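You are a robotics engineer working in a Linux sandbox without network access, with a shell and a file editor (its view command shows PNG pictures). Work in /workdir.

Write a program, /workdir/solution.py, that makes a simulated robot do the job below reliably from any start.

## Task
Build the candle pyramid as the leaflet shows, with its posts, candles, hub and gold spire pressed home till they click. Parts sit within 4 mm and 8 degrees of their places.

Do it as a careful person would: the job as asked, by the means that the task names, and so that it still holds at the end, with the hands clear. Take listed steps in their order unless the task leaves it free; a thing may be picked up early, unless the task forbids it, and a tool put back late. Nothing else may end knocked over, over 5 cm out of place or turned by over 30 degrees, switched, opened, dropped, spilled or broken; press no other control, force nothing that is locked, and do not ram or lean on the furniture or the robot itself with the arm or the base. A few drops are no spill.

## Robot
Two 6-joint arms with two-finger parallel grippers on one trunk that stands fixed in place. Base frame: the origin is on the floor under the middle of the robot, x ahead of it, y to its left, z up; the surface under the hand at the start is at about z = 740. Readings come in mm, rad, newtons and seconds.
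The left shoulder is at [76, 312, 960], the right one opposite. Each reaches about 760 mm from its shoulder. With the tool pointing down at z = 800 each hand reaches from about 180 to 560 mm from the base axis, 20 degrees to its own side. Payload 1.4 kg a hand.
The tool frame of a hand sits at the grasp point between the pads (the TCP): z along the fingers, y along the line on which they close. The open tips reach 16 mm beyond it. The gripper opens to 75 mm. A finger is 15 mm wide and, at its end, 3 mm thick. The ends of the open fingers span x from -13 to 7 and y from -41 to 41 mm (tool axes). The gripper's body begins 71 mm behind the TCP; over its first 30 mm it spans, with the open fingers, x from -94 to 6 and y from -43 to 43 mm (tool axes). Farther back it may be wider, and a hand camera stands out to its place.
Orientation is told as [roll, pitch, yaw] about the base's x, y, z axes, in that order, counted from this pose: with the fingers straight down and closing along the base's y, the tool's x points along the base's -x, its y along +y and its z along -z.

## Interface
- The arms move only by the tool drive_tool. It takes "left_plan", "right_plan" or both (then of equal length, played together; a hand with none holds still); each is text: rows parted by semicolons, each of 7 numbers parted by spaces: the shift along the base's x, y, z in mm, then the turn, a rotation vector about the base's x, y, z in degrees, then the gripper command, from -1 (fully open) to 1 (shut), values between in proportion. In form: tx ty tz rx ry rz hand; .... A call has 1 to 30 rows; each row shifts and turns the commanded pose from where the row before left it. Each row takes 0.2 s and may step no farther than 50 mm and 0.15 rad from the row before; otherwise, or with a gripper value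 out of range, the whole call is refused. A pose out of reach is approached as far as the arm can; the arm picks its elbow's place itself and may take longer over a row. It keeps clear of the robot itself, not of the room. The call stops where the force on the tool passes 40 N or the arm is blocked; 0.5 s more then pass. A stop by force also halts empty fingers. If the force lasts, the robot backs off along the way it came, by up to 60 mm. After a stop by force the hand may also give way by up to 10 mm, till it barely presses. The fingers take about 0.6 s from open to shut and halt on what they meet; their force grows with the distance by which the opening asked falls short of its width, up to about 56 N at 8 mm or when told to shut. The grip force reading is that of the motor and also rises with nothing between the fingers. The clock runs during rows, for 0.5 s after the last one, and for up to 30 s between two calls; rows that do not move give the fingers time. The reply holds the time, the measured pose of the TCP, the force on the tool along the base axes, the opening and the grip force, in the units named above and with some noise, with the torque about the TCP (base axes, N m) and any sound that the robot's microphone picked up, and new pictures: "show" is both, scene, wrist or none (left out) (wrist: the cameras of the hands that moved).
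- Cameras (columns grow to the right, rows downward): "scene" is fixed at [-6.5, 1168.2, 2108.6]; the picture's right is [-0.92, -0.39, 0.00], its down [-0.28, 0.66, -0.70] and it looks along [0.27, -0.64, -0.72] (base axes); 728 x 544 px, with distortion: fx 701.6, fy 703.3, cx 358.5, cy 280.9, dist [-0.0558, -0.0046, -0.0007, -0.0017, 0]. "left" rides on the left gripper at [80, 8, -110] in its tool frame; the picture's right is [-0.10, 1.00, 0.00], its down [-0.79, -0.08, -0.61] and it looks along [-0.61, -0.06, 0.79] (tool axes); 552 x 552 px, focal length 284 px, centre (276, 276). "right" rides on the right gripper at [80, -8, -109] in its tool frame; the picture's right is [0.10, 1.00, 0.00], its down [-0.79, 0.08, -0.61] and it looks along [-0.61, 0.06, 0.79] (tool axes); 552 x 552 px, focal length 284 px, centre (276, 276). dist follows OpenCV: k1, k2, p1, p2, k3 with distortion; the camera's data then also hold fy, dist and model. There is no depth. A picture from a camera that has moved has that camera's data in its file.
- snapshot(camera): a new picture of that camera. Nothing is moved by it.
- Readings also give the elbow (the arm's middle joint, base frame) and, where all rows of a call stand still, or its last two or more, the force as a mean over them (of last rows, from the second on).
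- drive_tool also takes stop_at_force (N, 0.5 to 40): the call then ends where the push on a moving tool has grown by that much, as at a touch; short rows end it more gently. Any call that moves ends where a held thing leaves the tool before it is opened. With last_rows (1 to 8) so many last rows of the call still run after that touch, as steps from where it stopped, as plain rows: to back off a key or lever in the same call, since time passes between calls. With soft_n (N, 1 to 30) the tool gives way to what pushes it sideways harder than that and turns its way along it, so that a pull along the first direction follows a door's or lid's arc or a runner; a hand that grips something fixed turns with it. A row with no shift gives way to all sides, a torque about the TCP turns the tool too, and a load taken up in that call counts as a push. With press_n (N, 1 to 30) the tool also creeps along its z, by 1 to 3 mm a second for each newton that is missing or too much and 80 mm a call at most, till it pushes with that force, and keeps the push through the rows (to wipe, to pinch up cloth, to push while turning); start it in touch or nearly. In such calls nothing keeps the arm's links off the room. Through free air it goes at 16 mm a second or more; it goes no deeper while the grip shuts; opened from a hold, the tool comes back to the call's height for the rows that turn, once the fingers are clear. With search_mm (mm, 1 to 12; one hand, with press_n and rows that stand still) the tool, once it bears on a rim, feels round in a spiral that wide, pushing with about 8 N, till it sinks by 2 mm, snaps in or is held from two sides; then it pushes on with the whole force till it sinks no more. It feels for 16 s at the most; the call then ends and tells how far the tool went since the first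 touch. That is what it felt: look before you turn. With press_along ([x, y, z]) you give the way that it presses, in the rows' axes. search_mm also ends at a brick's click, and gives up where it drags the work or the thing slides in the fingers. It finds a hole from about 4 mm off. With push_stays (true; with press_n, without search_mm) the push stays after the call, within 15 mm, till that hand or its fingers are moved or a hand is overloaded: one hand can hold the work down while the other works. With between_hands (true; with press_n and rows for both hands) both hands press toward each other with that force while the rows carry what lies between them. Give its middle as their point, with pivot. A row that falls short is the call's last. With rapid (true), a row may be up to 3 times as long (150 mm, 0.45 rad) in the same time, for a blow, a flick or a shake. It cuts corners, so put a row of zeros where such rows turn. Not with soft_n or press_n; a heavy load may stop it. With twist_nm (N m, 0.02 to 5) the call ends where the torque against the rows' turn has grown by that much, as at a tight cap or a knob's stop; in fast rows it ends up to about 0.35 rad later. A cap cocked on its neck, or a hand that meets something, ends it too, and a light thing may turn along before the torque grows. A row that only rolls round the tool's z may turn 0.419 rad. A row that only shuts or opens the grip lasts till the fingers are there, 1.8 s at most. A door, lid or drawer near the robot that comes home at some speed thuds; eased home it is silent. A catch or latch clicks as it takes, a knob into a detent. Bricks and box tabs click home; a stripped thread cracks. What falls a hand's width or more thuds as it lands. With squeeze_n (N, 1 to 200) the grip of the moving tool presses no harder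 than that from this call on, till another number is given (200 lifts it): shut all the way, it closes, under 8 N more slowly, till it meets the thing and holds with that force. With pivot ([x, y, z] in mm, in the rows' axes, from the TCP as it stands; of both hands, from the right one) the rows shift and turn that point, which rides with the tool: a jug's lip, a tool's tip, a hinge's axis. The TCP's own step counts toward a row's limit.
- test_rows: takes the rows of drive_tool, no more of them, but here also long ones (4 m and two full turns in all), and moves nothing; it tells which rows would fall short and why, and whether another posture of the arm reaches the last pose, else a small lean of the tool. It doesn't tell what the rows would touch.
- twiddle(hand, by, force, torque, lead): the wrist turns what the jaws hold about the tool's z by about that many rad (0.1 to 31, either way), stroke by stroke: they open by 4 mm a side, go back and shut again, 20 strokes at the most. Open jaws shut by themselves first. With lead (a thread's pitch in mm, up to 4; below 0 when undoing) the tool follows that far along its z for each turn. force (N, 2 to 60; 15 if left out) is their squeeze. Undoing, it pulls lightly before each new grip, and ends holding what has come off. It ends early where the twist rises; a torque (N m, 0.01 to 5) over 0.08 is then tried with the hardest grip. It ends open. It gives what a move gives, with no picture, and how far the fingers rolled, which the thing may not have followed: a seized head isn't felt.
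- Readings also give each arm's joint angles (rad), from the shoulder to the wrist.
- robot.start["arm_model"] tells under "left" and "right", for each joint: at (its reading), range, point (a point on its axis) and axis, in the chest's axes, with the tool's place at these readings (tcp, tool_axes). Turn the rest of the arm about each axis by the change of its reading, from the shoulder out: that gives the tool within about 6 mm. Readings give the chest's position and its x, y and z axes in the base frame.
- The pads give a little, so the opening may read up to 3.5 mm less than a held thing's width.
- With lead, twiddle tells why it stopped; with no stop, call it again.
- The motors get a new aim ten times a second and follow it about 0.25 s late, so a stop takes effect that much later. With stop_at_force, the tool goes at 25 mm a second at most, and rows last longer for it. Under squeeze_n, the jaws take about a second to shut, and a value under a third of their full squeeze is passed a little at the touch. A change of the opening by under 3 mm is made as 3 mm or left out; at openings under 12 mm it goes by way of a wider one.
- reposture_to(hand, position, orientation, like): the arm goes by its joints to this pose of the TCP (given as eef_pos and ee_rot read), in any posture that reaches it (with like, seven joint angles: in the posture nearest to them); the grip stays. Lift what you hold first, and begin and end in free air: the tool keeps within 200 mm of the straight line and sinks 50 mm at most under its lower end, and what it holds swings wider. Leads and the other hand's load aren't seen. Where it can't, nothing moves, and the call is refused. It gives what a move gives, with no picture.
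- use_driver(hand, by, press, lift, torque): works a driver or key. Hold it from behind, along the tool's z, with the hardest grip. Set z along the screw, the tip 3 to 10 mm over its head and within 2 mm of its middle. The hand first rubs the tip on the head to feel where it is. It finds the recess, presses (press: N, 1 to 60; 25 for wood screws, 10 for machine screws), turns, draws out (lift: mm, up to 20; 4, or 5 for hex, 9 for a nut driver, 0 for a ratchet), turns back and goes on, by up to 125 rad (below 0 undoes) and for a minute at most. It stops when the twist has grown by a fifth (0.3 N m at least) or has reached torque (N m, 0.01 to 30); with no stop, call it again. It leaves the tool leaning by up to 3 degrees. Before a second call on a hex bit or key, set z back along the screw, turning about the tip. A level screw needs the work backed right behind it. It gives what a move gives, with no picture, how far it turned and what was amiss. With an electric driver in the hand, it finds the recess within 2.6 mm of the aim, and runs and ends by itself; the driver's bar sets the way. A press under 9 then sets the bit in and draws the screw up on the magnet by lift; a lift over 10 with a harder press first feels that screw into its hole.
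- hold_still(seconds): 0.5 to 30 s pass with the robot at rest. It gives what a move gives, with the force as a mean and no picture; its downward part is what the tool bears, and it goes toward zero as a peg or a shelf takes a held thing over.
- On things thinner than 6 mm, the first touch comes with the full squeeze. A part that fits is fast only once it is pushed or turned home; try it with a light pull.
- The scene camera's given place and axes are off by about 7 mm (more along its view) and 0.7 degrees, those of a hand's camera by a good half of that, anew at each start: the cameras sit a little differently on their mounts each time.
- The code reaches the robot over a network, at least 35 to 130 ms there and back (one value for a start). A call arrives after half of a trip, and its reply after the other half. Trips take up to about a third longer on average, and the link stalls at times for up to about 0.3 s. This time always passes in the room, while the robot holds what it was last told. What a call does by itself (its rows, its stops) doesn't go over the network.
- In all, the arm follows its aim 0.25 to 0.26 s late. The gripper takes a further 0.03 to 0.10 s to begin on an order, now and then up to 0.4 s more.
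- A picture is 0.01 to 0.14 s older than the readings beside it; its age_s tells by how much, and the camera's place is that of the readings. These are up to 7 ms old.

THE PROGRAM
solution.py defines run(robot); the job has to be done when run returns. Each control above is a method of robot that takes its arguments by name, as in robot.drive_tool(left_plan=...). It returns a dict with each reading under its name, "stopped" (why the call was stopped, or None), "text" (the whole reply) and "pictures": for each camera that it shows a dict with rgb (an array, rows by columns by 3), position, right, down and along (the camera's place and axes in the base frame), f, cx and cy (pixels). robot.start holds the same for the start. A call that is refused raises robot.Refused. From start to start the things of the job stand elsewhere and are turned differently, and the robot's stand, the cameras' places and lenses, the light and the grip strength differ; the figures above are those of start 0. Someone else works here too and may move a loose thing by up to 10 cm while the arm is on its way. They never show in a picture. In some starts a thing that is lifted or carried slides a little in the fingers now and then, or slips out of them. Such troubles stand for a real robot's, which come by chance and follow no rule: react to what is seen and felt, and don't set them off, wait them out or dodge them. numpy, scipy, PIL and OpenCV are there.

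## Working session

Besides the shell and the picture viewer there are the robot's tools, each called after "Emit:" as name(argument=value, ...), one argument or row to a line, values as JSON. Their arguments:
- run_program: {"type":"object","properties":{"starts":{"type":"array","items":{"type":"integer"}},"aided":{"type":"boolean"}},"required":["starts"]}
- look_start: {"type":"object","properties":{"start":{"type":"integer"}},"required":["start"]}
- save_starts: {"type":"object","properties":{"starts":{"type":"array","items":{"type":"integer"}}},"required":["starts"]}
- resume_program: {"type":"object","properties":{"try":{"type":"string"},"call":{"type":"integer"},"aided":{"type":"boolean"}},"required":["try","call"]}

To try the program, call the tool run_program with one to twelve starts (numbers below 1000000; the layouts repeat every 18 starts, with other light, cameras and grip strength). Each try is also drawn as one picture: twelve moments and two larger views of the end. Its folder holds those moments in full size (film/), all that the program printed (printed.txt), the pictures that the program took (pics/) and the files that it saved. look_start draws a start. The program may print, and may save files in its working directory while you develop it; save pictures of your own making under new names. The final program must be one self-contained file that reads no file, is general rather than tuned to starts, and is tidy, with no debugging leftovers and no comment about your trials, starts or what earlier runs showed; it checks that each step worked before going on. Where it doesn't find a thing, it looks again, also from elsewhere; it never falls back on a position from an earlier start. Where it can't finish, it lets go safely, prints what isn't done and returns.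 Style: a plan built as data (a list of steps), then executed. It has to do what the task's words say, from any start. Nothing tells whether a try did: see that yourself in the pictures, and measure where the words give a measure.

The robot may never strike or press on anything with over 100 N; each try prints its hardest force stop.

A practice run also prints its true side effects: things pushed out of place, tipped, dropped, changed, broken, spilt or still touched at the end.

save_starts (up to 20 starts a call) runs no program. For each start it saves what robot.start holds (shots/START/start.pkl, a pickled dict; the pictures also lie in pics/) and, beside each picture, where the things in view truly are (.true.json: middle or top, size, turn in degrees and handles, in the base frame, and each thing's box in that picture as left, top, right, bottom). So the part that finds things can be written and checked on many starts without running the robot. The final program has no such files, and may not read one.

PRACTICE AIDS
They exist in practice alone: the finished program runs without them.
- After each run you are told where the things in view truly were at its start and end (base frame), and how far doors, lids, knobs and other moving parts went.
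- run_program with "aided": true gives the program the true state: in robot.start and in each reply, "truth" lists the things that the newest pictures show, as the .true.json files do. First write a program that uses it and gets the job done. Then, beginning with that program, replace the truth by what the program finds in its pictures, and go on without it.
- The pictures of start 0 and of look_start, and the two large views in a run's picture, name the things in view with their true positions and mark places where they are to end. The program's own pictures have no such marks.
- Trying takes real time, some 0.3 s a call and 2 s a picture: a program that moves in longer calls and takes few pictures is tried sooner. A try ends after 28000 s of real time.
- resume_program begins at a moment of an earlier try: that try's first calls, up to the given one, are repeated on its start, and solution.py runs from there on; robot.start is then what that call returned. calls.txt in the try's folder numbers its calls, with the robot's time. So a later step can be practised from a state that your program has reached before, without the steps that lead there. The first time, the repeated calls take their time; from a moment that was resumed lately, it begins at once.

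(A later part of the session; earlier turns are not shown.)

View /workdir/tmp/a.png

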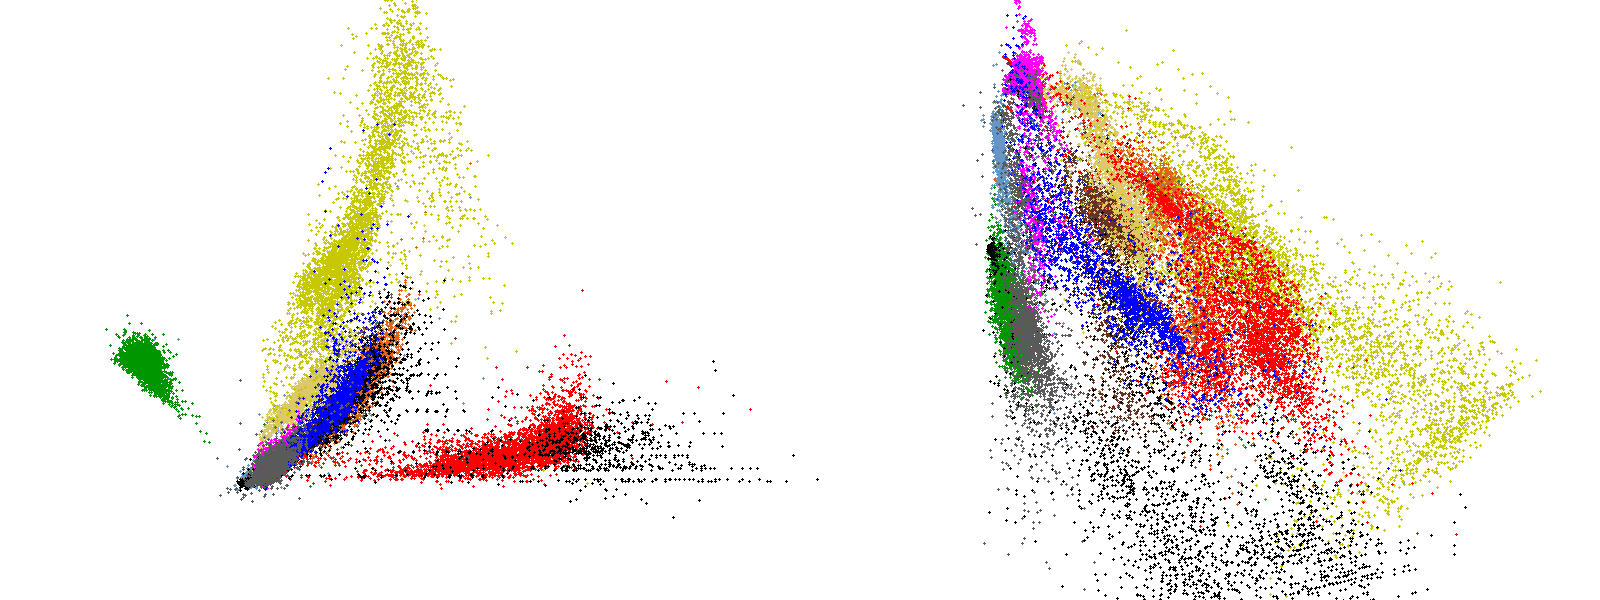

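```bash
cd /workdir && ls -la . src tmp && wc -l src/*.py && cat src/00_head.py src/10_solid.py
```

```text
.:
total 44
drwxr-xr-x  8 agent agent 4096 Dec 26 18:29 .
drwxr-xr-x 22 root  root  4096 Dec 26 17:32 ..
drwxr-xr-x  2 agent agent 4096 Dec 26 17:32 pics
drwxr-xr-x 16 agent agent 4096 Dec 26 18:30 runs
drwxr-xr-x 20 agent agent 4096 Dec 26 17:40 shots
-rw-r--r--  1 agent agent 4861 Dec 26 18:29 solution.py
drwxr-xr-x  2 agent agent 4096 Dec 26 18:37 src
drwxr-xr-x  3 agent agent 4096 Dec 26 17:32 start0
drwxr-xr-x 10 agent agent 4096 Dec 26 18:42 tmp

src:
total 48
drwxr-xr-x 2 agent agent 4096 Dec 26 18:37 .
drwxr-xr-x 8 agent agent 4096 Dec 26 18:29 ..
-rw-r--r-- 1 agent agent 2809 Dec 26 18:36 00_head.py
-rw-r--r-- 1 agent agent 4819 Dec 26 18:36 10_solid.py
-rw-r--r-- 1 agent agent 8030 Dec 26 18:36 30_view.py
-rw-r--r-- 1 agent agent 5636 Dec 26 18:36 40_arm.py
-rw-r--r-- 1 agent agent 7378 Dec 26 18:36 50_world.py
-rw-r--r-- 1 agent agent 3637 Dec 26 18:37 55_find.py

tmp:
total 15168
drwxr-xr-x 10 agent agent    4096 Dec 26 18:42 .
drwxr-xr-x  8 agent agent    4096 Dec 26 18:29 ..
drwxr-xr-x  2 agent agent    4096 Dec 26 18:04 005_start1
drwxr-xr-x  2 agent agent    4096 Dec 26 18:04 005_start11
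drwxr-xr-x  2 agent agent    4096 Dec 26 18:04 005_start15
drwxr-xr-x  2 agent agent    4096 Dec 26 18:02 005_start2
drwxr-xr-x  2 agent agent    4096 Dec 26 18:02 005_start6
drwxr-xr-x  2 agent agent    4096 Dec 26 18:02 005_start8
drwxr-xr-x  2 agent agent    4096 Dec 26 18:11 006_start6
drwxr-xr-x  2 agent agent    4096 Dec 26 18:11 006_start8
-rw-r--r--  1 agent agent    3222 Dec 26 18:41 P.json
-rw-r--r--  1 agent agent  179750 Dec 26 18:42 a.png
-rw-r--r--  1 agent agent     915 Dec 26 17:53 an1.py
-rw-r--r--  1 agent agent 1217266 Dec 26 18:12 b.png
-rw-r--r--  1 agent agent    3105 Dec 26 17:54 base.py
-rw-r--r--  1 agent agent     727 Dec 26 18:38 bund.py
-rw-r--r--  1 agent agent   47340 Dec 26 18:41 bundle.pkl
-rw-r--r--  1 agent agent 1495114 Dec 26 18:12 c.png
-rw-r--r--  1 agent agent   48695 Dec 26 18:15 cams.pkl
-rw-r--r--  1 agent agent  892517 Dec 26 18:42 coldata.pkl
-rw-r--r--  1 agent agent     399 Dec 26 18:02 dump.py
-rw-r--r--  1 agent agent    4387 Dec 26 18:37 geom.py
-rw-r--r--  1 agent agent    2457 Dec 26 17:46 kin.py
-rw-r--r--  1 agent agent    1026 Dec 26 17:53 loc.py
-rw-r--r--  1 agent agent 3869045 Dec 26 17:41 m0.png
-rw-r--r--  1 agent agent 3828534 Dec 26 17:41 m1.png
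-rw-r--r--  1 agent agent    1237 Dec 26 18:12 m1.py
-rw-r--r--  1 agent agent 3750498 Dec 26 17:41 m2.png
-rw-r--r--  1 agent agent     424 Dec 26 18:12 m2.py
-rw-r--r--  1 agent agent     883 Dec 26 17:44 mg.py
-rw-r--r--  1 agent agent     716 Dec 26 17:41 mont.py
-rw-r--r--  1 agent agent    1652 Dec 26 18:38 off.py
-rw-r--r--  1 agent agent    6640 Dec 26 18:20 old_gather.py
-rw-r--r--  1 agent agent    3447 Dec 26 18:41 rep.py
-rw-r--r--  1 agent agent    1465 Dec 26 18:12 side.py
-rw-r--r--  1 agent agent    4226 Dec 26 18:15 solid.py
-rw-r--r--  1 agent agent    1110 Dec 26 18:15 t1.py
-rw-r--r--  1 agent agent    2379 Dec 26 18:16 t2.py
-rw-r--r--  1 agent agent    1846 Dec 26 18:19 t3.py
-rw-r--r--  1 agent agent     526 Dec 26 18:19 t4.py
-rw-r--r--  1 agent agent     896 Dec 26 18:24 t5.py
-rw-r--r--  1 agent agent    1220 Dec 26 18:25 t6.py
-rw-r--r--  1 agent agent    2664 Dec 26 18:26 t7.py
-rw-r--r--  1 agent agent    1663 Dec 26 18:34 t8.py
-rw-r--r--  1 agent agent     593 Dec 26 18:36 t9.py
-rw-r--r--  1 agent agent     531 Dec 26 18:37 u1.py
-rw-r--r--  1 agent agent    2139 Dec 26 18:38 u2.py
-rw-r--r--  1 agent agent     223 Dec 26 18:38 u3.py
-rw-r--r--  1 agent agent    3246 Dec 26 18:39 u4.py
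-rw-r--r--  1 agent agent    1938 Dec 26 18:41 u5.py
-rw-r--r--  1 agent agent    8030 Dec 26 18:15 vis.py
   97 src/00_head.py
  100 src/10_solid.py
  147 src/30_view.py
  110 src/40_arm.py
  150 src/50_world.py
   58 src/55_find.py
  662 total
"""Builds the candle pyramid of the leaflet with two arms.

Every part is a small solid model that is fitted to the edges in the hand cameras' pictures. One
Kalman filter holds the places of all parts and the errors of both arms. The job is the list PLAN:
each step finds its part, picks it, sets it in its seat and checks that it sits.
Lengths are in mm, angles in rad unless a name says otherwise, poses are 4 x 4 matrices.
"""
import cv2
import numpy as np
from scipy.spatial import ConvexHull, cKDTree

TABLE = 740.0
UP = np.array([0.0, 0.0, 1.0])
DEG = np.pi / 180
HANDS = ("left", "right")
OTHER_HAND = {"left": "right", "right": "left"}


# ---------------------------------------------------------------- poses

def turn(vector):
    return cv2.Rodrigues(np.asarray(vector, float))[0]


def turn_vector(R):
    skew = np.array([R[2, 1] - R[1, 2], R[0, 2] - R[2, 0], R[1, 0] - R[0, 1]]) / 2
    sine, cosine = np.linalg.norm(skew), (np.trace(R) - 1) / 2
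    if sine < 1e-6:
        return skew if cosine > 0 else cv2.Rodrigues(np.array(R))[0].ravel()
    return skew * np.arctan2(sine, cosine) / sine


def pose(position=(0, 0, 0), R=None):
    T = np.eye(4)
    T[:3, 3] = position
    if R is not None:
        T[:3, :3] = R
    return T


def at(x, y, z, yaw=0.0):
    return pose((x, y, z), turn(UP * yaw))


def inverse(T):
    return pose(-T[:3, :3].T @ T[:3, 3], T[:3, :3].T)


def carry(T, points):
    return np.asarray(points, float) @ T[:3, :3].T + T[:3, 3]


def shifted(T, shift):
    return pose(T[:3, 3] + shift, T[:3, :3])


def nudge(six):
    """The pose of a small shift (first three) and turn (last three)."""
    return pose(six[:3], turn(six[3:]))


def gap_between(A, B):
    """Shift and turn from pose A to pose B, in the base frame's axes."""
    return np.r_[B[:3, 3] - A[:3, 3], turn_vector(B[:3, :3] @ A[:3, :3].T)]


def moved(T, six):
    return pose(T[:3, 3] + six[:3], turn(six[3:]) @ T[:3, :3])


def adjoint(T):
    """Takes a small shift and turn, told in the frame T, to the frame that T is told in."""
    R = T[:3, :3]
    return np.block([[R, np.cross(T[:3, 3], R.T).T], [np.zeros((3, 3)), R]])


def tool_at(position, pitch, yaw=0.0, roll=0.0):
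    """A tool pose; with no pitch the fingers point down, with a negative one forward."""
    return pose(position, turn(UP * yaw) @ turn((0, pitch, 0)) @ turn((roll, 0, 0)) @ np.diag([-1.0, 1.0, -1.0]))


def heading(T):
    return np.arctan2(T[1, 0], T[0, 0])


def wrap(angle, period=2 * np.pi):
    return (angle + period / 2) % period - period / 2


def ring(radius, count, first=0.0):
    angles = first + 2 * np.pi * np.arange(count) / count
    return radius * np.c_[np.cos(angles), np.sin(angles)]


def unit(vectors):
    return vectors / np.maximum(np.linalg.norm(vectors, axis=-1, keepdims=True), 1e-9)


# ---------------------------------------------------------------- solid models

ROOM, CLOTH, WALNUT, CHERRY, MAPLE, BRASS, RED, GREEN, WHITE, HOLE, STEEL, GRIPPER = range(12)
FACES = 26


class Solid:
    """Convex pieces that rays are cast at, with points along the edges that may show in a picture."""

    def __init__(self):
        self.planes, self.corners, self.materials = [], [], []
        self.points, self.tangents, self.cones, self.skin = [], [], [], []

    def piece(self, material, corners):
        corners = np.asarray(corners, float)
        hull = ConvexHull(corners)
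        planes = np.unique(hull.equations.round(5), axis=0)
        self.skin += list(corners[hull.simplices])
        self.planes.append(planes[np.arange(FACES) % len(planes)])
        low, high = corners.min(0), corners.max(0)
        self.corners.append([np.where([k & 1, k & 2, k & 4], high, low) for k in range(8)])
        self.materials.append(material)
        return self

    def line(self, a, b):
        a, b = np.asarray(a, float), np.asarray(b, float)
        length = np.linalg.norm(b - a)
        count = int(max(2, round(length / (2.5 if length < 40 else 5))))
        self.points += [a + (b - a) * (k + 0.5) / count for k in range(count)]
        self.tangents += [(b - a) / length] * count

    def slab(self, material, bottom, top):
        """A convex body between two like outlines."""
        self.piece(material, np.vstack([bottom, top]))
        for k in range(len(bottom)):
            self.line(bottom[k - 1], bottom[k])
            self.line(top[k - 1], top[k])
            if np.linalg.norm(np.subtract(top[k], bottom[k])) > 4:
                self.line(bottom[k], top[k])
        return self

    def prism(self, material, outline, low, high, place=np.eye(4)):
        bottom, top = (carry(place, np.c_[outline, [z] * len(outline)]) for z in (low, high))
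        return self.slab(material, bottom, top)

    def block(self, material, x, y, z, place=np.eye(4)):
        outline = [(x[0], y[0]), (x[1], y[0]), (x[1], y[1]), (x[0], y[1])]
        return self.prism(material, outline, z[0], z[1], place)

    def lathe(self, material, profile, centre=(0, 0)):
        """A turned body; the profile lists (height, radius) from below."""
        middle = np.r_[centre, 0.0]
        for (z0, r0), (z1, r1) in zip(profile, profile[1:]):
            if z1 <= z0:
                continue
            sides = 24 if max(r0, r1) > 14 else 12
            rims = [np.c_[ring(r * (1 + 3.3 / sides ** 2), sides), [z] * sides] for z, r in ((z0, r0), (z1, r1))]
            self.piece(material, np.vstack(rims) + middle)
            count = int(max(1, round((z1 - z0) / 2.5)))
            if z1 - z0 > 1.4:
                self.cones += [(*centre, z0 + (z1 - z0) * s, r0 + (r1 - r0) * s, (r1 - r0) / (z1 - z0))
                               for s in (np.arange(count) + 0.5) / count]
        for z, r in profile:
            around = ring(1.0, int(np.clip(2.4 * r, 10, 64)))
            self.points += list(middle + np.c_[r * around, [z] * len(around)])
            self.tangents += list(np.c_[-around[:, 1], around[:, 0], 0 * around[:, 0]])
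        return self

    def hole(self, radius, height, centre=(0, 0)):
        return self.lathe(HOLE, [(height - 0.1, radius), (height + 0.05, radius)], centre)

    def done(self, grain=3.0):
        """Packs the lists, and covers the surface with points about a grain apart."""
        for name in ("planes", "corners", "materials", "points", "tangents", "cones"):
            setattr(self, name, np.array(getattr(self, name)))
        skin = []
        for a, b, c in self.skin:
            count = int(max(np.linalg.norm([b - a, c - b, a - c], axis=1)) / grain * 1.5) + 1
            high, low = np.tril_indices(count + 1)
            skin.append(a + np.outer(high / count, b - a) + np.outer(low / count, c - b))
        skin = np.vstack(skin)
        self.skin = skin[np.unique((skin // grain) @ (1, 1e3, 1e6), return_index=True)[1]]
        return self

    def edges(self, eye):
        """Points and directions of the sharp edges and of the outlines as seen from the eye."""
        if not len(self.cones):
            return self.points, self.tangents
        x, y, z, r, slope = self.cones.T
        toward = np.arctan2(eye[1] - y, eye[0] - x)
        cosine = (r + slope * (eye[2] - z)) / np.hypot(eye[0] - x, eye[1] - y)
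        points, tangents = [self.points], [self.tangents]
        for side in (1, -1):
            angle = toward + side * np.arccos(np.clip(cosine, -1, 1))
            c, s, shows = np.cos(angle), np.sin(angle), np.abs(cosine) < 1
            points.append(np.c_[x + r * c, y + r * s, z][shows])
            tangents.append(unit(np.c_[slope * c, slope * s, np.ones_like(c)])[shows])
        return np.vstack(points), np.vstack(tangents)
```

```bash
cd /workdir && cat src/30_view.py src/40_arm.py
```

```text
# ---------------------------------------------------------------- pictures

def colour_space(rgb, cloth):
    """Redness, yellowness and brightness, each as a logarithm and relative to the table cloth."""
    r, g, b = np.moveaxis(np.log((rgb + 10.0) / (cloth + 10.0), dtype=np.float32), -1, 0)
    return np.stack([r - g, g - b, (r + 2 * g + b) / 4], -1)


def likeness(colours, material):
    """The density of these colours on things of that material."""
    total = 0.0
    for weight, mean, whiten in COLOUR_MODEL[material]:
        z = (colours - mean) @ whiten
        total = total + weight * (1 + np.einsum("...i,...i", z, z) / 6) ** -4.5
    return total


class View:
    """A picture and the lens that took it. The camera's pose is passed in, as it is refined."""

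    def __init__(self, picture):
        self.rgb = picture["rgb"].astype(np.float32)
        self.focal = np.array([picture["f"], picture.get("fy", picture["f"])])
        self.centre = np.array([picture["cx"], picture["cy"]]) - 0.5
        self.bend = picture.get("dist", (0.0, 0.0))[:2]
        self.size = np.array(self.rgb.shape[1::-1])
        u, _, vt = np.linalg.svd(np.c_[picture["right"], picture["down"], picture["along"]])
        self.pose = pose(picture["position"], u @ vt)
        self.cloth = np.array([135.0, 145.0, 150.0], np.float32)
        self.layout = []

    def project(self, points):
        local = (points - self.pose[:3, 3]) @ self.pose[:3, :3]
        flat = local[..., :2] / np.maximum(local[..., 2:], 1.0)
        if self.bend[0]:
            r2 = np.minimum((flat ** 2).sum(-1, keepdims=True), 1.5)
            flat = flat * (1 + self.bend[0] * r2 + self.bend[1] * r2 ** 2)
        return flat * self.focal + self.centre, local[..., 2]

    def inside(self, pixels, margin=2):
        return ((pixels > margin) & (pixels < self.size - 1 - margin)).all(-1)

    def rays(self, pixels):
        flat = (pixels - self.centre) / self.focal
        return np.c_[flat, np.ones(len(flat))] @ self.pose[:3, :3].T

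    def sample(self, pixels):
        pixels = pixels.astype(np.float32)
        return cv2.remap(self.rgb, pixels[..., 0], pixels[..., 1], cv2.INTER_CUBIC, borderMode=cv2.BORDER_REPLICATE).clip(0)

    def arrange(self, solids):
        """Notes where each piece of these (solid, pose) pairs falls in the picture."""
        self.layout = []
        for solid, T in solids:
            pixels, depth = self.project(carry(T, solid.corners))
            low, high = pixels.min(1), pixels.max(1)
            shows = (depth.max(1) > 5) & (high > 0).all(1) & (low < self.size).all(1)
            if shows.any():
                eye = carry(inverse(T), self.pose[:3, 3])
                planes = solid.planes[shows]
                heights = planes[..., :3] @ eye + planes[..., 3]
                normals = planes[..., :3] @ T[:3, :3].T
                self.layout.append((low[shows], high[shows], normals, heights, solid.materials[shows]))
        self.layout = [np.concatenate(column).astype(np.float32) for column in zip(*self.layout)]

    def cast(self, pixels):
        """Depth and material of what the model shows at these pixels."""
        rays, eye = self.rays(pixels), self.pose[:3, 3]
        depth = np.where(rays[:, 2] < -1e-3, (TABLE - eye[2]) / np.minimum(rays[:, 2], -1e-3), 1e5)
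        spot = eye + rays * depth[:, None]
        on_cloth = (np.abs(spot[:, 0] - 480) < 190) & (np.abs(spot[:, 1]) < 560)
        material = np.where(on_cloth, CLOTH, ROOM)
        if self.layout:
            low, high, normals, heights, materials = self.layout
            u, v = pixels[:, :1], pixels[:, 1:]
            ray, piece = np.nonzero((u > low[:, 0]) & (u < high[:, 0]) & (v > low[:, 1]) & (v < high[:, 1]))
            slope = np.einsum("nkj,nj->nk", normals[piece], rays[ray].astype(np.float32))
            crossing = -heights[piece] / np.where(np.abs(slope) < 1e-7, 1e-7, slope)
            enter = np.where(slope <= -1e-7, crossing, 0).max(1)
            leave = np.where(slope > -1e-7, crossing, np.inf).min(1)
            hits = np.flatnonzero((enter < leave) & (enter < depth[ray]))
            hits = hits[np.argsort(-enter[hits])]
            depth[ray[hits]], material[ray[hits]] = enter[hits], materials[piece[hits]]
        return depth, material

    def balance(self):
        """Takes the cloth's colour from where the model shows bare table."""
        grid = np.mgrid[8:self.size[0] - 8:14, 8:self.size[1] - 8:14].reshape(2, -1).T
        colours = self.rgb[grid[:, 1], grid[:, 0]][self.cast(grid.astype(float))[1] == CLOTH]
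        colours = colours[(colours[:, 2] > 0.92 * colours[:, 0]) & (colours[:, 1] > 70) & (colours[:, 2] < 235)]
        if len(colours) > 20:
            self.cloth = np.median(colours, 0)

    def outline(self, solid, T):
        """The solid's visible edge points, their pixels and normals, and the materials on both sides."""
        points, tangents = solid.edges(carry(inverse(T), self.pose[:3, 3]))
        points, tangents = carry(T, points), tangents @ T[:3, :3].T
        pixels, depth = self.project(points)
        along = self.project(points + tangents)[0] - pixels
        keep = self.inside(pixels, 4) & (depth > 20) & (np.linalg.norm(along, axis=1) * depth > 0.2 * self.focal[0])
        keep = np.flatnonzero(keep)
        keep = keep[np.unique((pixels[keep] // 2.5) @ (1, 1000), return_index=True)[1]]
        points, pixels, depth, normals = points[keep], pixels[keep], depth[keep], unit(along[keep])[:, ::-1] * (1, -1)
        near, material = self.cast(np.vstack([pixels + k * normals for k in (-0.6, 0.6, -2.2, 2.2)]))
        near, material = near.reshape(4, -1), material.reshape(4, -1)
        nearest = np.minimum(near[0], near[1])
        keep = (np.abs(nearest - depth) < 2.5 + 0.012 * depth) & (material[0] != material[1])
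        keep &= (material[0] == material[2]) & (material[1] == material[3])
        return points[keep], pixels[keep], normals[keep], material[:2, keep].T

    def edge_scores(self, pixels, normals, materials, reach):
        """How much each spot along each normal, in half pixels, looks like the expected edge."""
        offsets = np.arange(-reach - 3, reach + 3.1, 0.5)
        line = pixels[:, None] + offsets[:, None] * normals[:, None]
        aside = 0.7 * normals[:, None, ::-1] * (1, -1)
        rgb = (self.sample(line + aside) + self.sample(line - aside)) / 2
        colours = colour_space(rgb, self.cloth)
        like = np.empty((2,) + colours.shape[:2], np.float32)
        for side in (0, 1):
            for material in np.unique(materials[:, side]):
                rows = materials[:, side] == material
                like[side, rows] = likeness(colours[rows], material)
        share = like / (like.sum(0) + 0.01)
        count = len(offsets) - 12
        before = sum(share[0, :, k:k + count] for k in (0, 1, 2, 3)) / 4
        after = sum(share[1, :, k:k + count] for k in (9, 10, 11, 12)) / 4
        step = np.linalg.norm(rgb[:, 2:] - rgb[:, :-2], axis=-1)
        left, middle, right = (step[:, k:k + count] for k in (4, 5, 6))
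        crest = (middle >= left) & (middle > right)
        exact = offsets[6:-6] + 0.25 * (right - left) / np.maximum(2 * middle - left - right, 1e-3) * crest
        return exact, crest * before * after * middle / (middle + 10)

    def edge_jacobian(self, points, normals):
        """Pixels that each edge point goes along its normal for a mm along each base axis."""
        local = (points - self.pose[:3, 3]) @ self.pose[:3, :3]
        scaled = normals * self.focal / local[:, 2:]
        return np.c_[scaled, -(scaled * local[:, :2]).sum(1) / local[:, 2]] @ self.pose[:3, :3].T


def pick_edges(offsets, scores, expected, spread):
    """For each line the likeliest edge near the expected offset, and how far to trust it."""
    odds = scores / (1 + ((offsets - expected[:, None]) / spread[:, None]) ** 2 / 3) ** 2
    best = odds.argmax(1)
    rows = np.arange(len(best))
    return offsets[rows, best], odds[rows, best] / (odds.sum(1) + 0.08)



# ---------------------------------------------------------------- arms

JOINTS = [0, 1, 3, 4, 5, 6]
UPRIGHT = np.array([0, 0, 90, 0, 90, 0]) * DEG
STIFFNESS = np.array([80, 80, 80, 14, 10, 10]) * 1e3            # N mm per rad
TRAIL = np.array([[4, 17, 13, 8, 9, 8], [-4, -12, -10, -13, -9, -8]]) * 1e-3   # reading less command, going down and up
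OPENING = 75.0
DRIFT = np.repeat([0.8, 0.2 * DEG], 3)
ARM_ERRORS = np.concatenate([DRIFT, [0.012] * 6, [0.06] * 3, [7] * 3, [0.01] * 3, [0.002] * 6])


class Arm:
    """An arm's kinematics and readings, and how far its tool truly lies from where it is read.

    That error is a sum of: a drift, joint offsets, turns of the tool about the wrist's axes,
    a shift and a turn in the base frame, and the play in each joint.
    """

    def __init__(self, name, start):
        model, chest = start["arm_model"][name], np.array(start["chest position"])
        self.name = name
        self.zero, self.limits = np.array(model["at"])[JOINTS], np.array(model["range"])[JOINTS]
        self.pivots, self.axes = np.array(model["point"])[JOINTS] + chest, unit(np.array(model["axis"])[JOINTS])
        u, _, vt = np.linalg.svd(np.array(model["tool_axes"]).T)
        self.zero_tool = pose(model["tcp"] + chest, u @ vt)
        tool, jacobian, (foot, shoulder, elbow, wrist, swivel, roll) = self.forward(UPRIGHT)
        self.signs = np.sign(jacobian[3:].sum(0))
        self.foot, self.shoulder = foot[:2], complex(shoulder[0] - foot[0], shoulder[2])
        self.upper, self.fore = complex(*(elbow - shoulder)[::2]), complex(*(wrist - elbow)[::2])
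        self.link = swivel[0] - wrist[0]
        self.hand = carry(inverse(tool), (swivel[0], roll[1], roll[2]))
        self.errors, self.states = np.zeros(len(ARM_ERRORS)), None
        self.play, self.trail = np.zeros(6), TRAIL.copy()
        self.opening, self.load = OPENING, None
        self.read = self.angles = None
        self.take(start)
        self.command = self.read

    def forward(self, angles):
        """The tool's pose, its Jacobian and the joints' places."""
        T, pivots, axes = np.eye(4), [], []
        for pivot, axis, angle in zip(self.pivots, self.axes, angles - self.zero):
            pivots.append(carry(T, pivot))
            axes.append(T[:3, :3] @ axis)
            R = turn(axis * angle)
            T = T @ pose(pivot - R @ pivot, R)
        T = T @ self.zero_tool
        return T, np.vstack([np.cross(axes, T[:3, 3] - pivots).T, np.transpose(axes)]), pivots

    def solve(self, T):
        """Joint angles for one or many tool poses; the elbow is straight where they are too far."""
        x, z = T[..., :3, 0], T[..., :3, 2]
        centre = T[..., :3, 3] + T[..., :3, :3] @ self.hand
        out = centre[..., 0] - self.foot[0] + 1j * (centre[..., 1] - self.foot[1])
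        along, side = ((v[..., 0] + 1j * v[..., 1]) / out * abs(out) for v in (z, x))
        link = along.real + 1j * z[..., 2]
        link = link / np.maximum(abs(link), 1e-9)
        reach = abs(out) + 1j * centre[..., 2] - self.link * link - self.shoulder
        a, b = abs(self.upper), abs(self.fore)
        bend = np.arccos(np.clip((abs(reach) ** 2 - a * a - b * b) / (2 * a * b), -1, 1))
        upper = np.angle(reach) - np.angle(a + b * np.exp(-1j * bend))
        shoulder = np.angle(self.upper) - upper
        elbow = np.angle(self.fore) - (upper - bend) - shoulder
        swivel = np.arcsin(np.clip(along.imag, -1, 1))
        level = (side.real + 1j * x[..., 2]) / link
        roll = np.arctan2(side.imag * np.cos(swivel) - level.real * np.sin(swivel), -level.imag)
        wrist = wrap(-np.angle(link) - shoulder - elbow)
        return UPRIGHT + self.signs * np.stack([np.angle(out), shoulder, elbow, wrist, swivel, roll], -1)

    def slack(self, angles):
        """How far the nearest joint is from its stop, or the elbow from being too straight to steer."""
        stops = np.minimum(angles - self.limits[:, 0], self.limits[:, 1] - angles).min(-1)
        return np.minimum(stops, (angles[..., 2] - 0.75) / 2)

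    def take(self, reply):
        """Notes the readings, and returns how far the joints have moved."""
        roll, pitch, yaw = reply[self.name + "_ee_rot"]
        self.read = tool_at(reply[self.name + "_eef_pos"], pitch, yaw, roll)
        self.gap = reply[self.name + "_finger_gap"]
        self.force = np.array(reply.get(self.name + "_mean force", reply[self.name + "_ft_force"]))
        angles = self.solve(self.read)
        change = angles - (angles if self.angles is None else self.angles)
        self.angles, self.play = angles, np.clip(self.play + change * (abs(change) > 0.002) / 0.005, -1, 1)
        self.effects = self.error_effects(angles)
        return np.linalg.norm(change)

    def error_effects(self, angles):
        jacobian = self.forward(angles)[1]
        turns = np.vstack([np.zeros((3, 3)), jacobian[3:, 3:]])
        return np.hstack([np.eye(6), jacobian, turns, np.eye(6), jacobian * self.play])

    def pose(self):
        return moved(self.read, self.effects @ self.errors)

    def twist(self, size):
        H = np.zeros((6, size))
        H[:, self.states] = adjoint(pose(self.pose()[:3, 3])) @ self.effects
        return H

    def angles_for(self, T):
        """The joint readings at which the tool truly has this pose."""
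        angles = self.solve(moved(T, -self.effects @ self.errors))
        for _ in range(2):
            angles = self.solve(moved(T, -self.error_effects(angles) @ self.errors))
        return angles

    def pose_at(self, angles):
        return moved(self.forward(angles)[0], self.error_effects(angles) @ self.errors)
```

```bash
cd /workdir && cat src/50_world.py src/55_find.py
```

```text
# ---------------------------------------------------------------- what is known of the world

def spread(shift, tilt, height=None, spin=None):
    """Standard deviations of a pose: mm sideways and in height, degrees of tilt and of spin."""
    return np.array([shift, shift, shift if height is None else height,
                     tilt * DEG, tilt * DEG, (tilt if spin is None else spin) * DEG])


JITTER = spread(0.15, 0.15)         # by how much one picture misjudges a part, however many edges it shows
EDGE_NOISE = 0.6                    # pixels


class Body:
    """A solid with a pose on its parent: an arm, another body, or the room."""

    def __init__(self, solid, parent=None, local=np.eye(4), name=""):
        self.solid, self.parent, self.local, self.name = solid, parent, local, name
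        self.states = None

    def pose(self):
        return self.local if self.parent is None else self.parent.pose() @ self.local

    def twist(self, size):
        """The small motion of this body, about the base frame's origin, for each error in the filter."""
        H = np.zeros((6, size)) if self.parent is None else self.parent.twist(size)
        if self.states is not None:
            T = self.pose()
            H[:, self.states] += adjoint(pose(T[:3, 3], T[:3, :3] @ self.local[:3, :3].T))
        return H


class World:
    """The places of all parts and the errors of the arms and their cameras, with their joint covariance."""

    def __init__(self, start):
        self.covariance = np.zeros((0, 0))
        self.arms = {name: Arm(name, start) for name in HANDS}
        self.bodies, self.parts = [], []
        for name, arm in self.arms.items():
            arm.states = self.grow(ARM_ERRORS)
            arm.camera = self.add(Body(None, arm, inverse(arm.read) @ View(start["pictures"][name]).pose))
            self.loosen(arm.camera, spread(3.5, 0.4))
            arm.fingers = [Body(finger, arm) for finger in FINGERS]
            arm.palm = Body(PALM, arm)
        self.take(start)

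    def grow(self, deviations):
        size = len(self.covariance)
        self.covariance = np.pad(self.covariance, (0, len(deviations)))
        self.covariance[size:, size:] = np.diag(np.square(deviations))
        return slice(size, len(self.covariance))

    def add(self, body):
        body.states = self.grow(np.zeros(6))
        self.bodies.append(body)
        return body

    def loosen(self, body, deviations, about=None):
        """Makes a body's pose less certain; it may turn about a point of its parent."""
        A = adjoint(pose((0, 0, 0) if about is None else about - body.local[:3, 3]))
        self.covariance[body.states, body.states] += A @ np.diag(deviations ** 2) @ A.T

    def put(self, body, parent, T, deviations, about=None):
        """Forgets what was known of a body's place: it is now at about the pose T, and rides on this parent."""
        body.parent, body.local = parent, T if parent is None else inverse(parent.pose()) @ T
        self.covariance[body.states] = self.covariance[:, body.states] = 0
        self.loosen(body, deviations, about)

    def take(self, reply):
        for arm in self.arms.values():
            way = arm.take(reply)
            if way > 0.003:
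                drift, keep = slice(arm.states.start, arm.states.start + 6), np.exp(-0.02 - way / 0.6)
                arm.errors[:6] *= keep
                self.covariance[drift] *= keep
                self.covariance[:, drift] *= keep
                self.covariance[drift, drift] += np.diag(DRIFT ** 2) * (1 - keep ** 2) * (1 if arm.angles[2] > 0.9 else 25)
            for side, finger in zip((1, -1), arm.fingers):
                finger.local = at(0, side * arm.gap / 2, 0)

    def save(self):
        return self.covariance.copy(), [arm.errors.copy() for arm in self.arms.values()], [b.local for b in self.bodies]

    def restore(self, saved):
        self.covariance = saved[0].copy()
        for arm, errors in zip(self.arms.values(), saved[1]):
            arm.errors = errors.copy()
        for body, local in zip(self.bodies, saved[2]):
            body.local = local

    def correct(self, change):
        for arm in self.arms.values():
            arm.errors = arm.errors + change[arm.states]
        for body in self.bodies:
            if change[body.states].any():
                body.local = moved(body.local, change[body.states])

    def arrange(self, view):
        grippers = [body for arm in self.arms.values() for body in arm.fingers + [arm.palm]]
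        view.pose = view.arm.camera.pose()
        view.arrange([(body.solid, body.pose()) for body in self.parts + grippers])

    def fit(self, view, bodies):
        """Refines everything by the edges of these bodies in the picture. Returns how well each one matches."""
        size = len(self.covariance)
        total, quality, doubt = np.zeros(size), {}, None
        for narrowing in (1, 0.35, 0.1, 0):
            self.arrange(view)
            view.balance()
            camera = view.arm.camera.twist(size)
            seen, H, lines = [], [], []
            for body in bodies:
                T = body.pose()
                points, pixels, normals, materials = view.outline(body.solid, T)
                if len(points) >= 10:
                    slope = view.edge_jacobian(points, normals)
                    seen.append(body)
                    H.append(adjoint(pose(-T[:3, 3])) @ (body.twist(size) - camera))
                    lines.append((np.c_[slope, np.cross(points - T[:3, 3], slope)], pixels, normals, materials))
            if not seen:
                return {}
            H = np.vstack(H)
            doubt = H @ self.covariance @ H.T + np.diag(np.tile(JITTER ** 2, len(seen)))
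            blocks = [slice(6 * k, 6 * k + 6) for k in range(len(seen))]
            edges = []
            for block, (J, pixels, normals, materials) in zip(blocks, lines):
                blur = np.clip(narrowing * np.sqrt(np.einsum("ni,ij,nj", J, doubt[block, block], J) / len(J)), 0.8, 22)
                edges.append((J, blur, *view.edge_scores(pixels, normals, materials, round(2.5 * blur) + 3 + round(4 * narrowing))))
            shift = np.zeros(len(H))
            for cooling in np.geomspace(1.5, 0.25, 6):
                information, pull = np.zeros_like(doubt), np.zeros(len(H))
                for body, block, (J, blur, offsets, scores) in zip(seen, blocks, edges):
                    width = max(cooling * (blur + 2 * narrowing), EDGE_NOISE)
                    found, trust = pick_edges(offsets, scores, J @ shift[block], np.full(len(J), width))
                    weighted = J.T * trust / width ** 2 / max(1, len(J) / 40) ** 0.5
                    information[block, block], pull[block] = weighted @ J, weighted @ found
                    quality[body] = trust.mean(), len(J)
                gain = np.linalg.inv(np.eye(len(H)) + information @ doubt)
                step = gain @ (pull + information @ H @ total)
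                shift = doubt @ step - H @ total
            change = self.covariance @ H.T @ step - total
            self.correct(change)
            total += change
        spill = self.covariance @ H.T
        self.covariance -= spill @ gain @ information @ spill.T
        self.covariance = (self.covariance + self.covariance.T) / 2
        self.arrange(view)
        return {body: quality[body] for body in seen}


def unexplained(view):
    """At every second pixel, how much likelier its colour is on each material than on what the model shows."""
    rgb = cv2.GaussianBlur(view.rgb, (0, 0), 0.6)[::2, ::2]
    colours = colour_space(rgb, view.cloth)
    pixels = np.mgrid[0:view.size[0]:2, 0:view.size[1]:2].T.astype(float)
    shown = np.hstack([view.cast(row.reshape(-1, 2))[1] for row in np.array_split(pixels, 8)]).reshape(rgb.shape[:2])
    shown[shown == ROOM] = CLOTH
    like = {material: likeness(colours, material) + 0.03 for material in range(CLOTH, GRIPPER + 1)}
    near = {material: cv2.dilate(np.uint8(shown == material), np.ones((5, 5))) for material in np.unique(shown)}
    known = np.max([like[material] * near[material] for material in near], 0)
    hidden = near.get(GRIPPER, 0)
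    return {material: np.float32(np.clip(np.log(like[material] / known), -2, 2) * (1 - hidden)) for material in like}


def candidates(view, gains, solids, rests):
    """Poses on the table at which these (solid, pose) pairs would explain the picture, the best first."""
    eye, layout = view.pose[:3, 3], view.layout
    materials = np.concatenate([solid.materials for solid, _ in solids])
    skin = np.vstack([carry(T, solid.skin[::7]) for solid, T in solids])
    promise = np.max([gains[material] for material in set(materials) - {HOLE, STEEL}], 0)

    def on_table(pixels, height):
        rays = view.rays(pixels)
        return eye + rays * ((TABLE + height - eye[2]) / np.minimum(rays[:, 2:], -0.15))

    height = np.mean([carry(rest, skin)[:, 2].mean() for rest in rests])
    spots = on_table(2.0 * np.argwhere(cv2.erode(promise, np.ones((2, 2))) > 1)[:, ::-1], height)
    spots = spots[(abs(spots[:, 0] - 480) < 290) & (abs(spots[:, 1]) < 640)]
    cell = max(40, np.ptp(skin, axis=0).max() / 2.5)
    _, members, counts = np.unique(spots[:, :2] // cell, axis=0, return_inverse=True, return_counts=True)
    found = []
    for index in np.flatnonzero(counts >= 5):
        spot = spots[members == index].mean(0)
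        for rest in rests:
            T = shifted(rest, np.r_[spot[:2] - carry(rest, skin)[:, :2].mean(0), TABLE])
            pixels, depth = view.project(carry(T, skin))
            if depth.min() < 60:
                continue
            low, high = np.int32(pixels.min(0) // 2 - 5), np.int32(pixels.max(0) // 2 + 6)
            view.arrange([(solid, T @ local) for solid, local in solids])
            grid = np.mgrid[low[0]:high[0], low[1]:high[1]].T
            shown = view.cast(2.0 * grid.reshape(-1, 2))[1].reshape(grid.shape[:2])
            body = np.uint8(shown > CLOTH)
            rim = cv2.dilate(body, np.ones((5, 5))) - cv2.dilate(body, np.ones((3, 3)))
            play = int(0.4 * cell * view.focal[0] / depth.mean()) + 2
            size, corner = tuple(high - low + 2 * play), np.float32([[1, 0, play - low[0]], [0, 1, play - low[1]]])
            layers = [(gains[material], shown == material) for material in np.unique(shown[body > 0])]
            layers.append((-promise.clip(0) * min(2, 0.7 * body.sum() / max(rim.sum(), 1)), rim))
            score = sum(cv2.matchTemplate(cv2.warpAffine(gain, corner, size), np.float32(mask), cv2.TM_CCORR)
                        for gain, mask in layers) / max(body.sum(), 12)
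            _, best, _, place = cv2.minMaxLoc(score)
            middle = pixels.mean(0, keepdims=True)
            shift = on_table(middle + 2 * (np.array(place) - play), height) - on_table(middle, height)
            found.append((best, shifted(T, shift[0])))
    view.layout = layout
    return sorted((pair for pair in found if pair[0] > 0.35), key=lambda pair: -pair[0])
```

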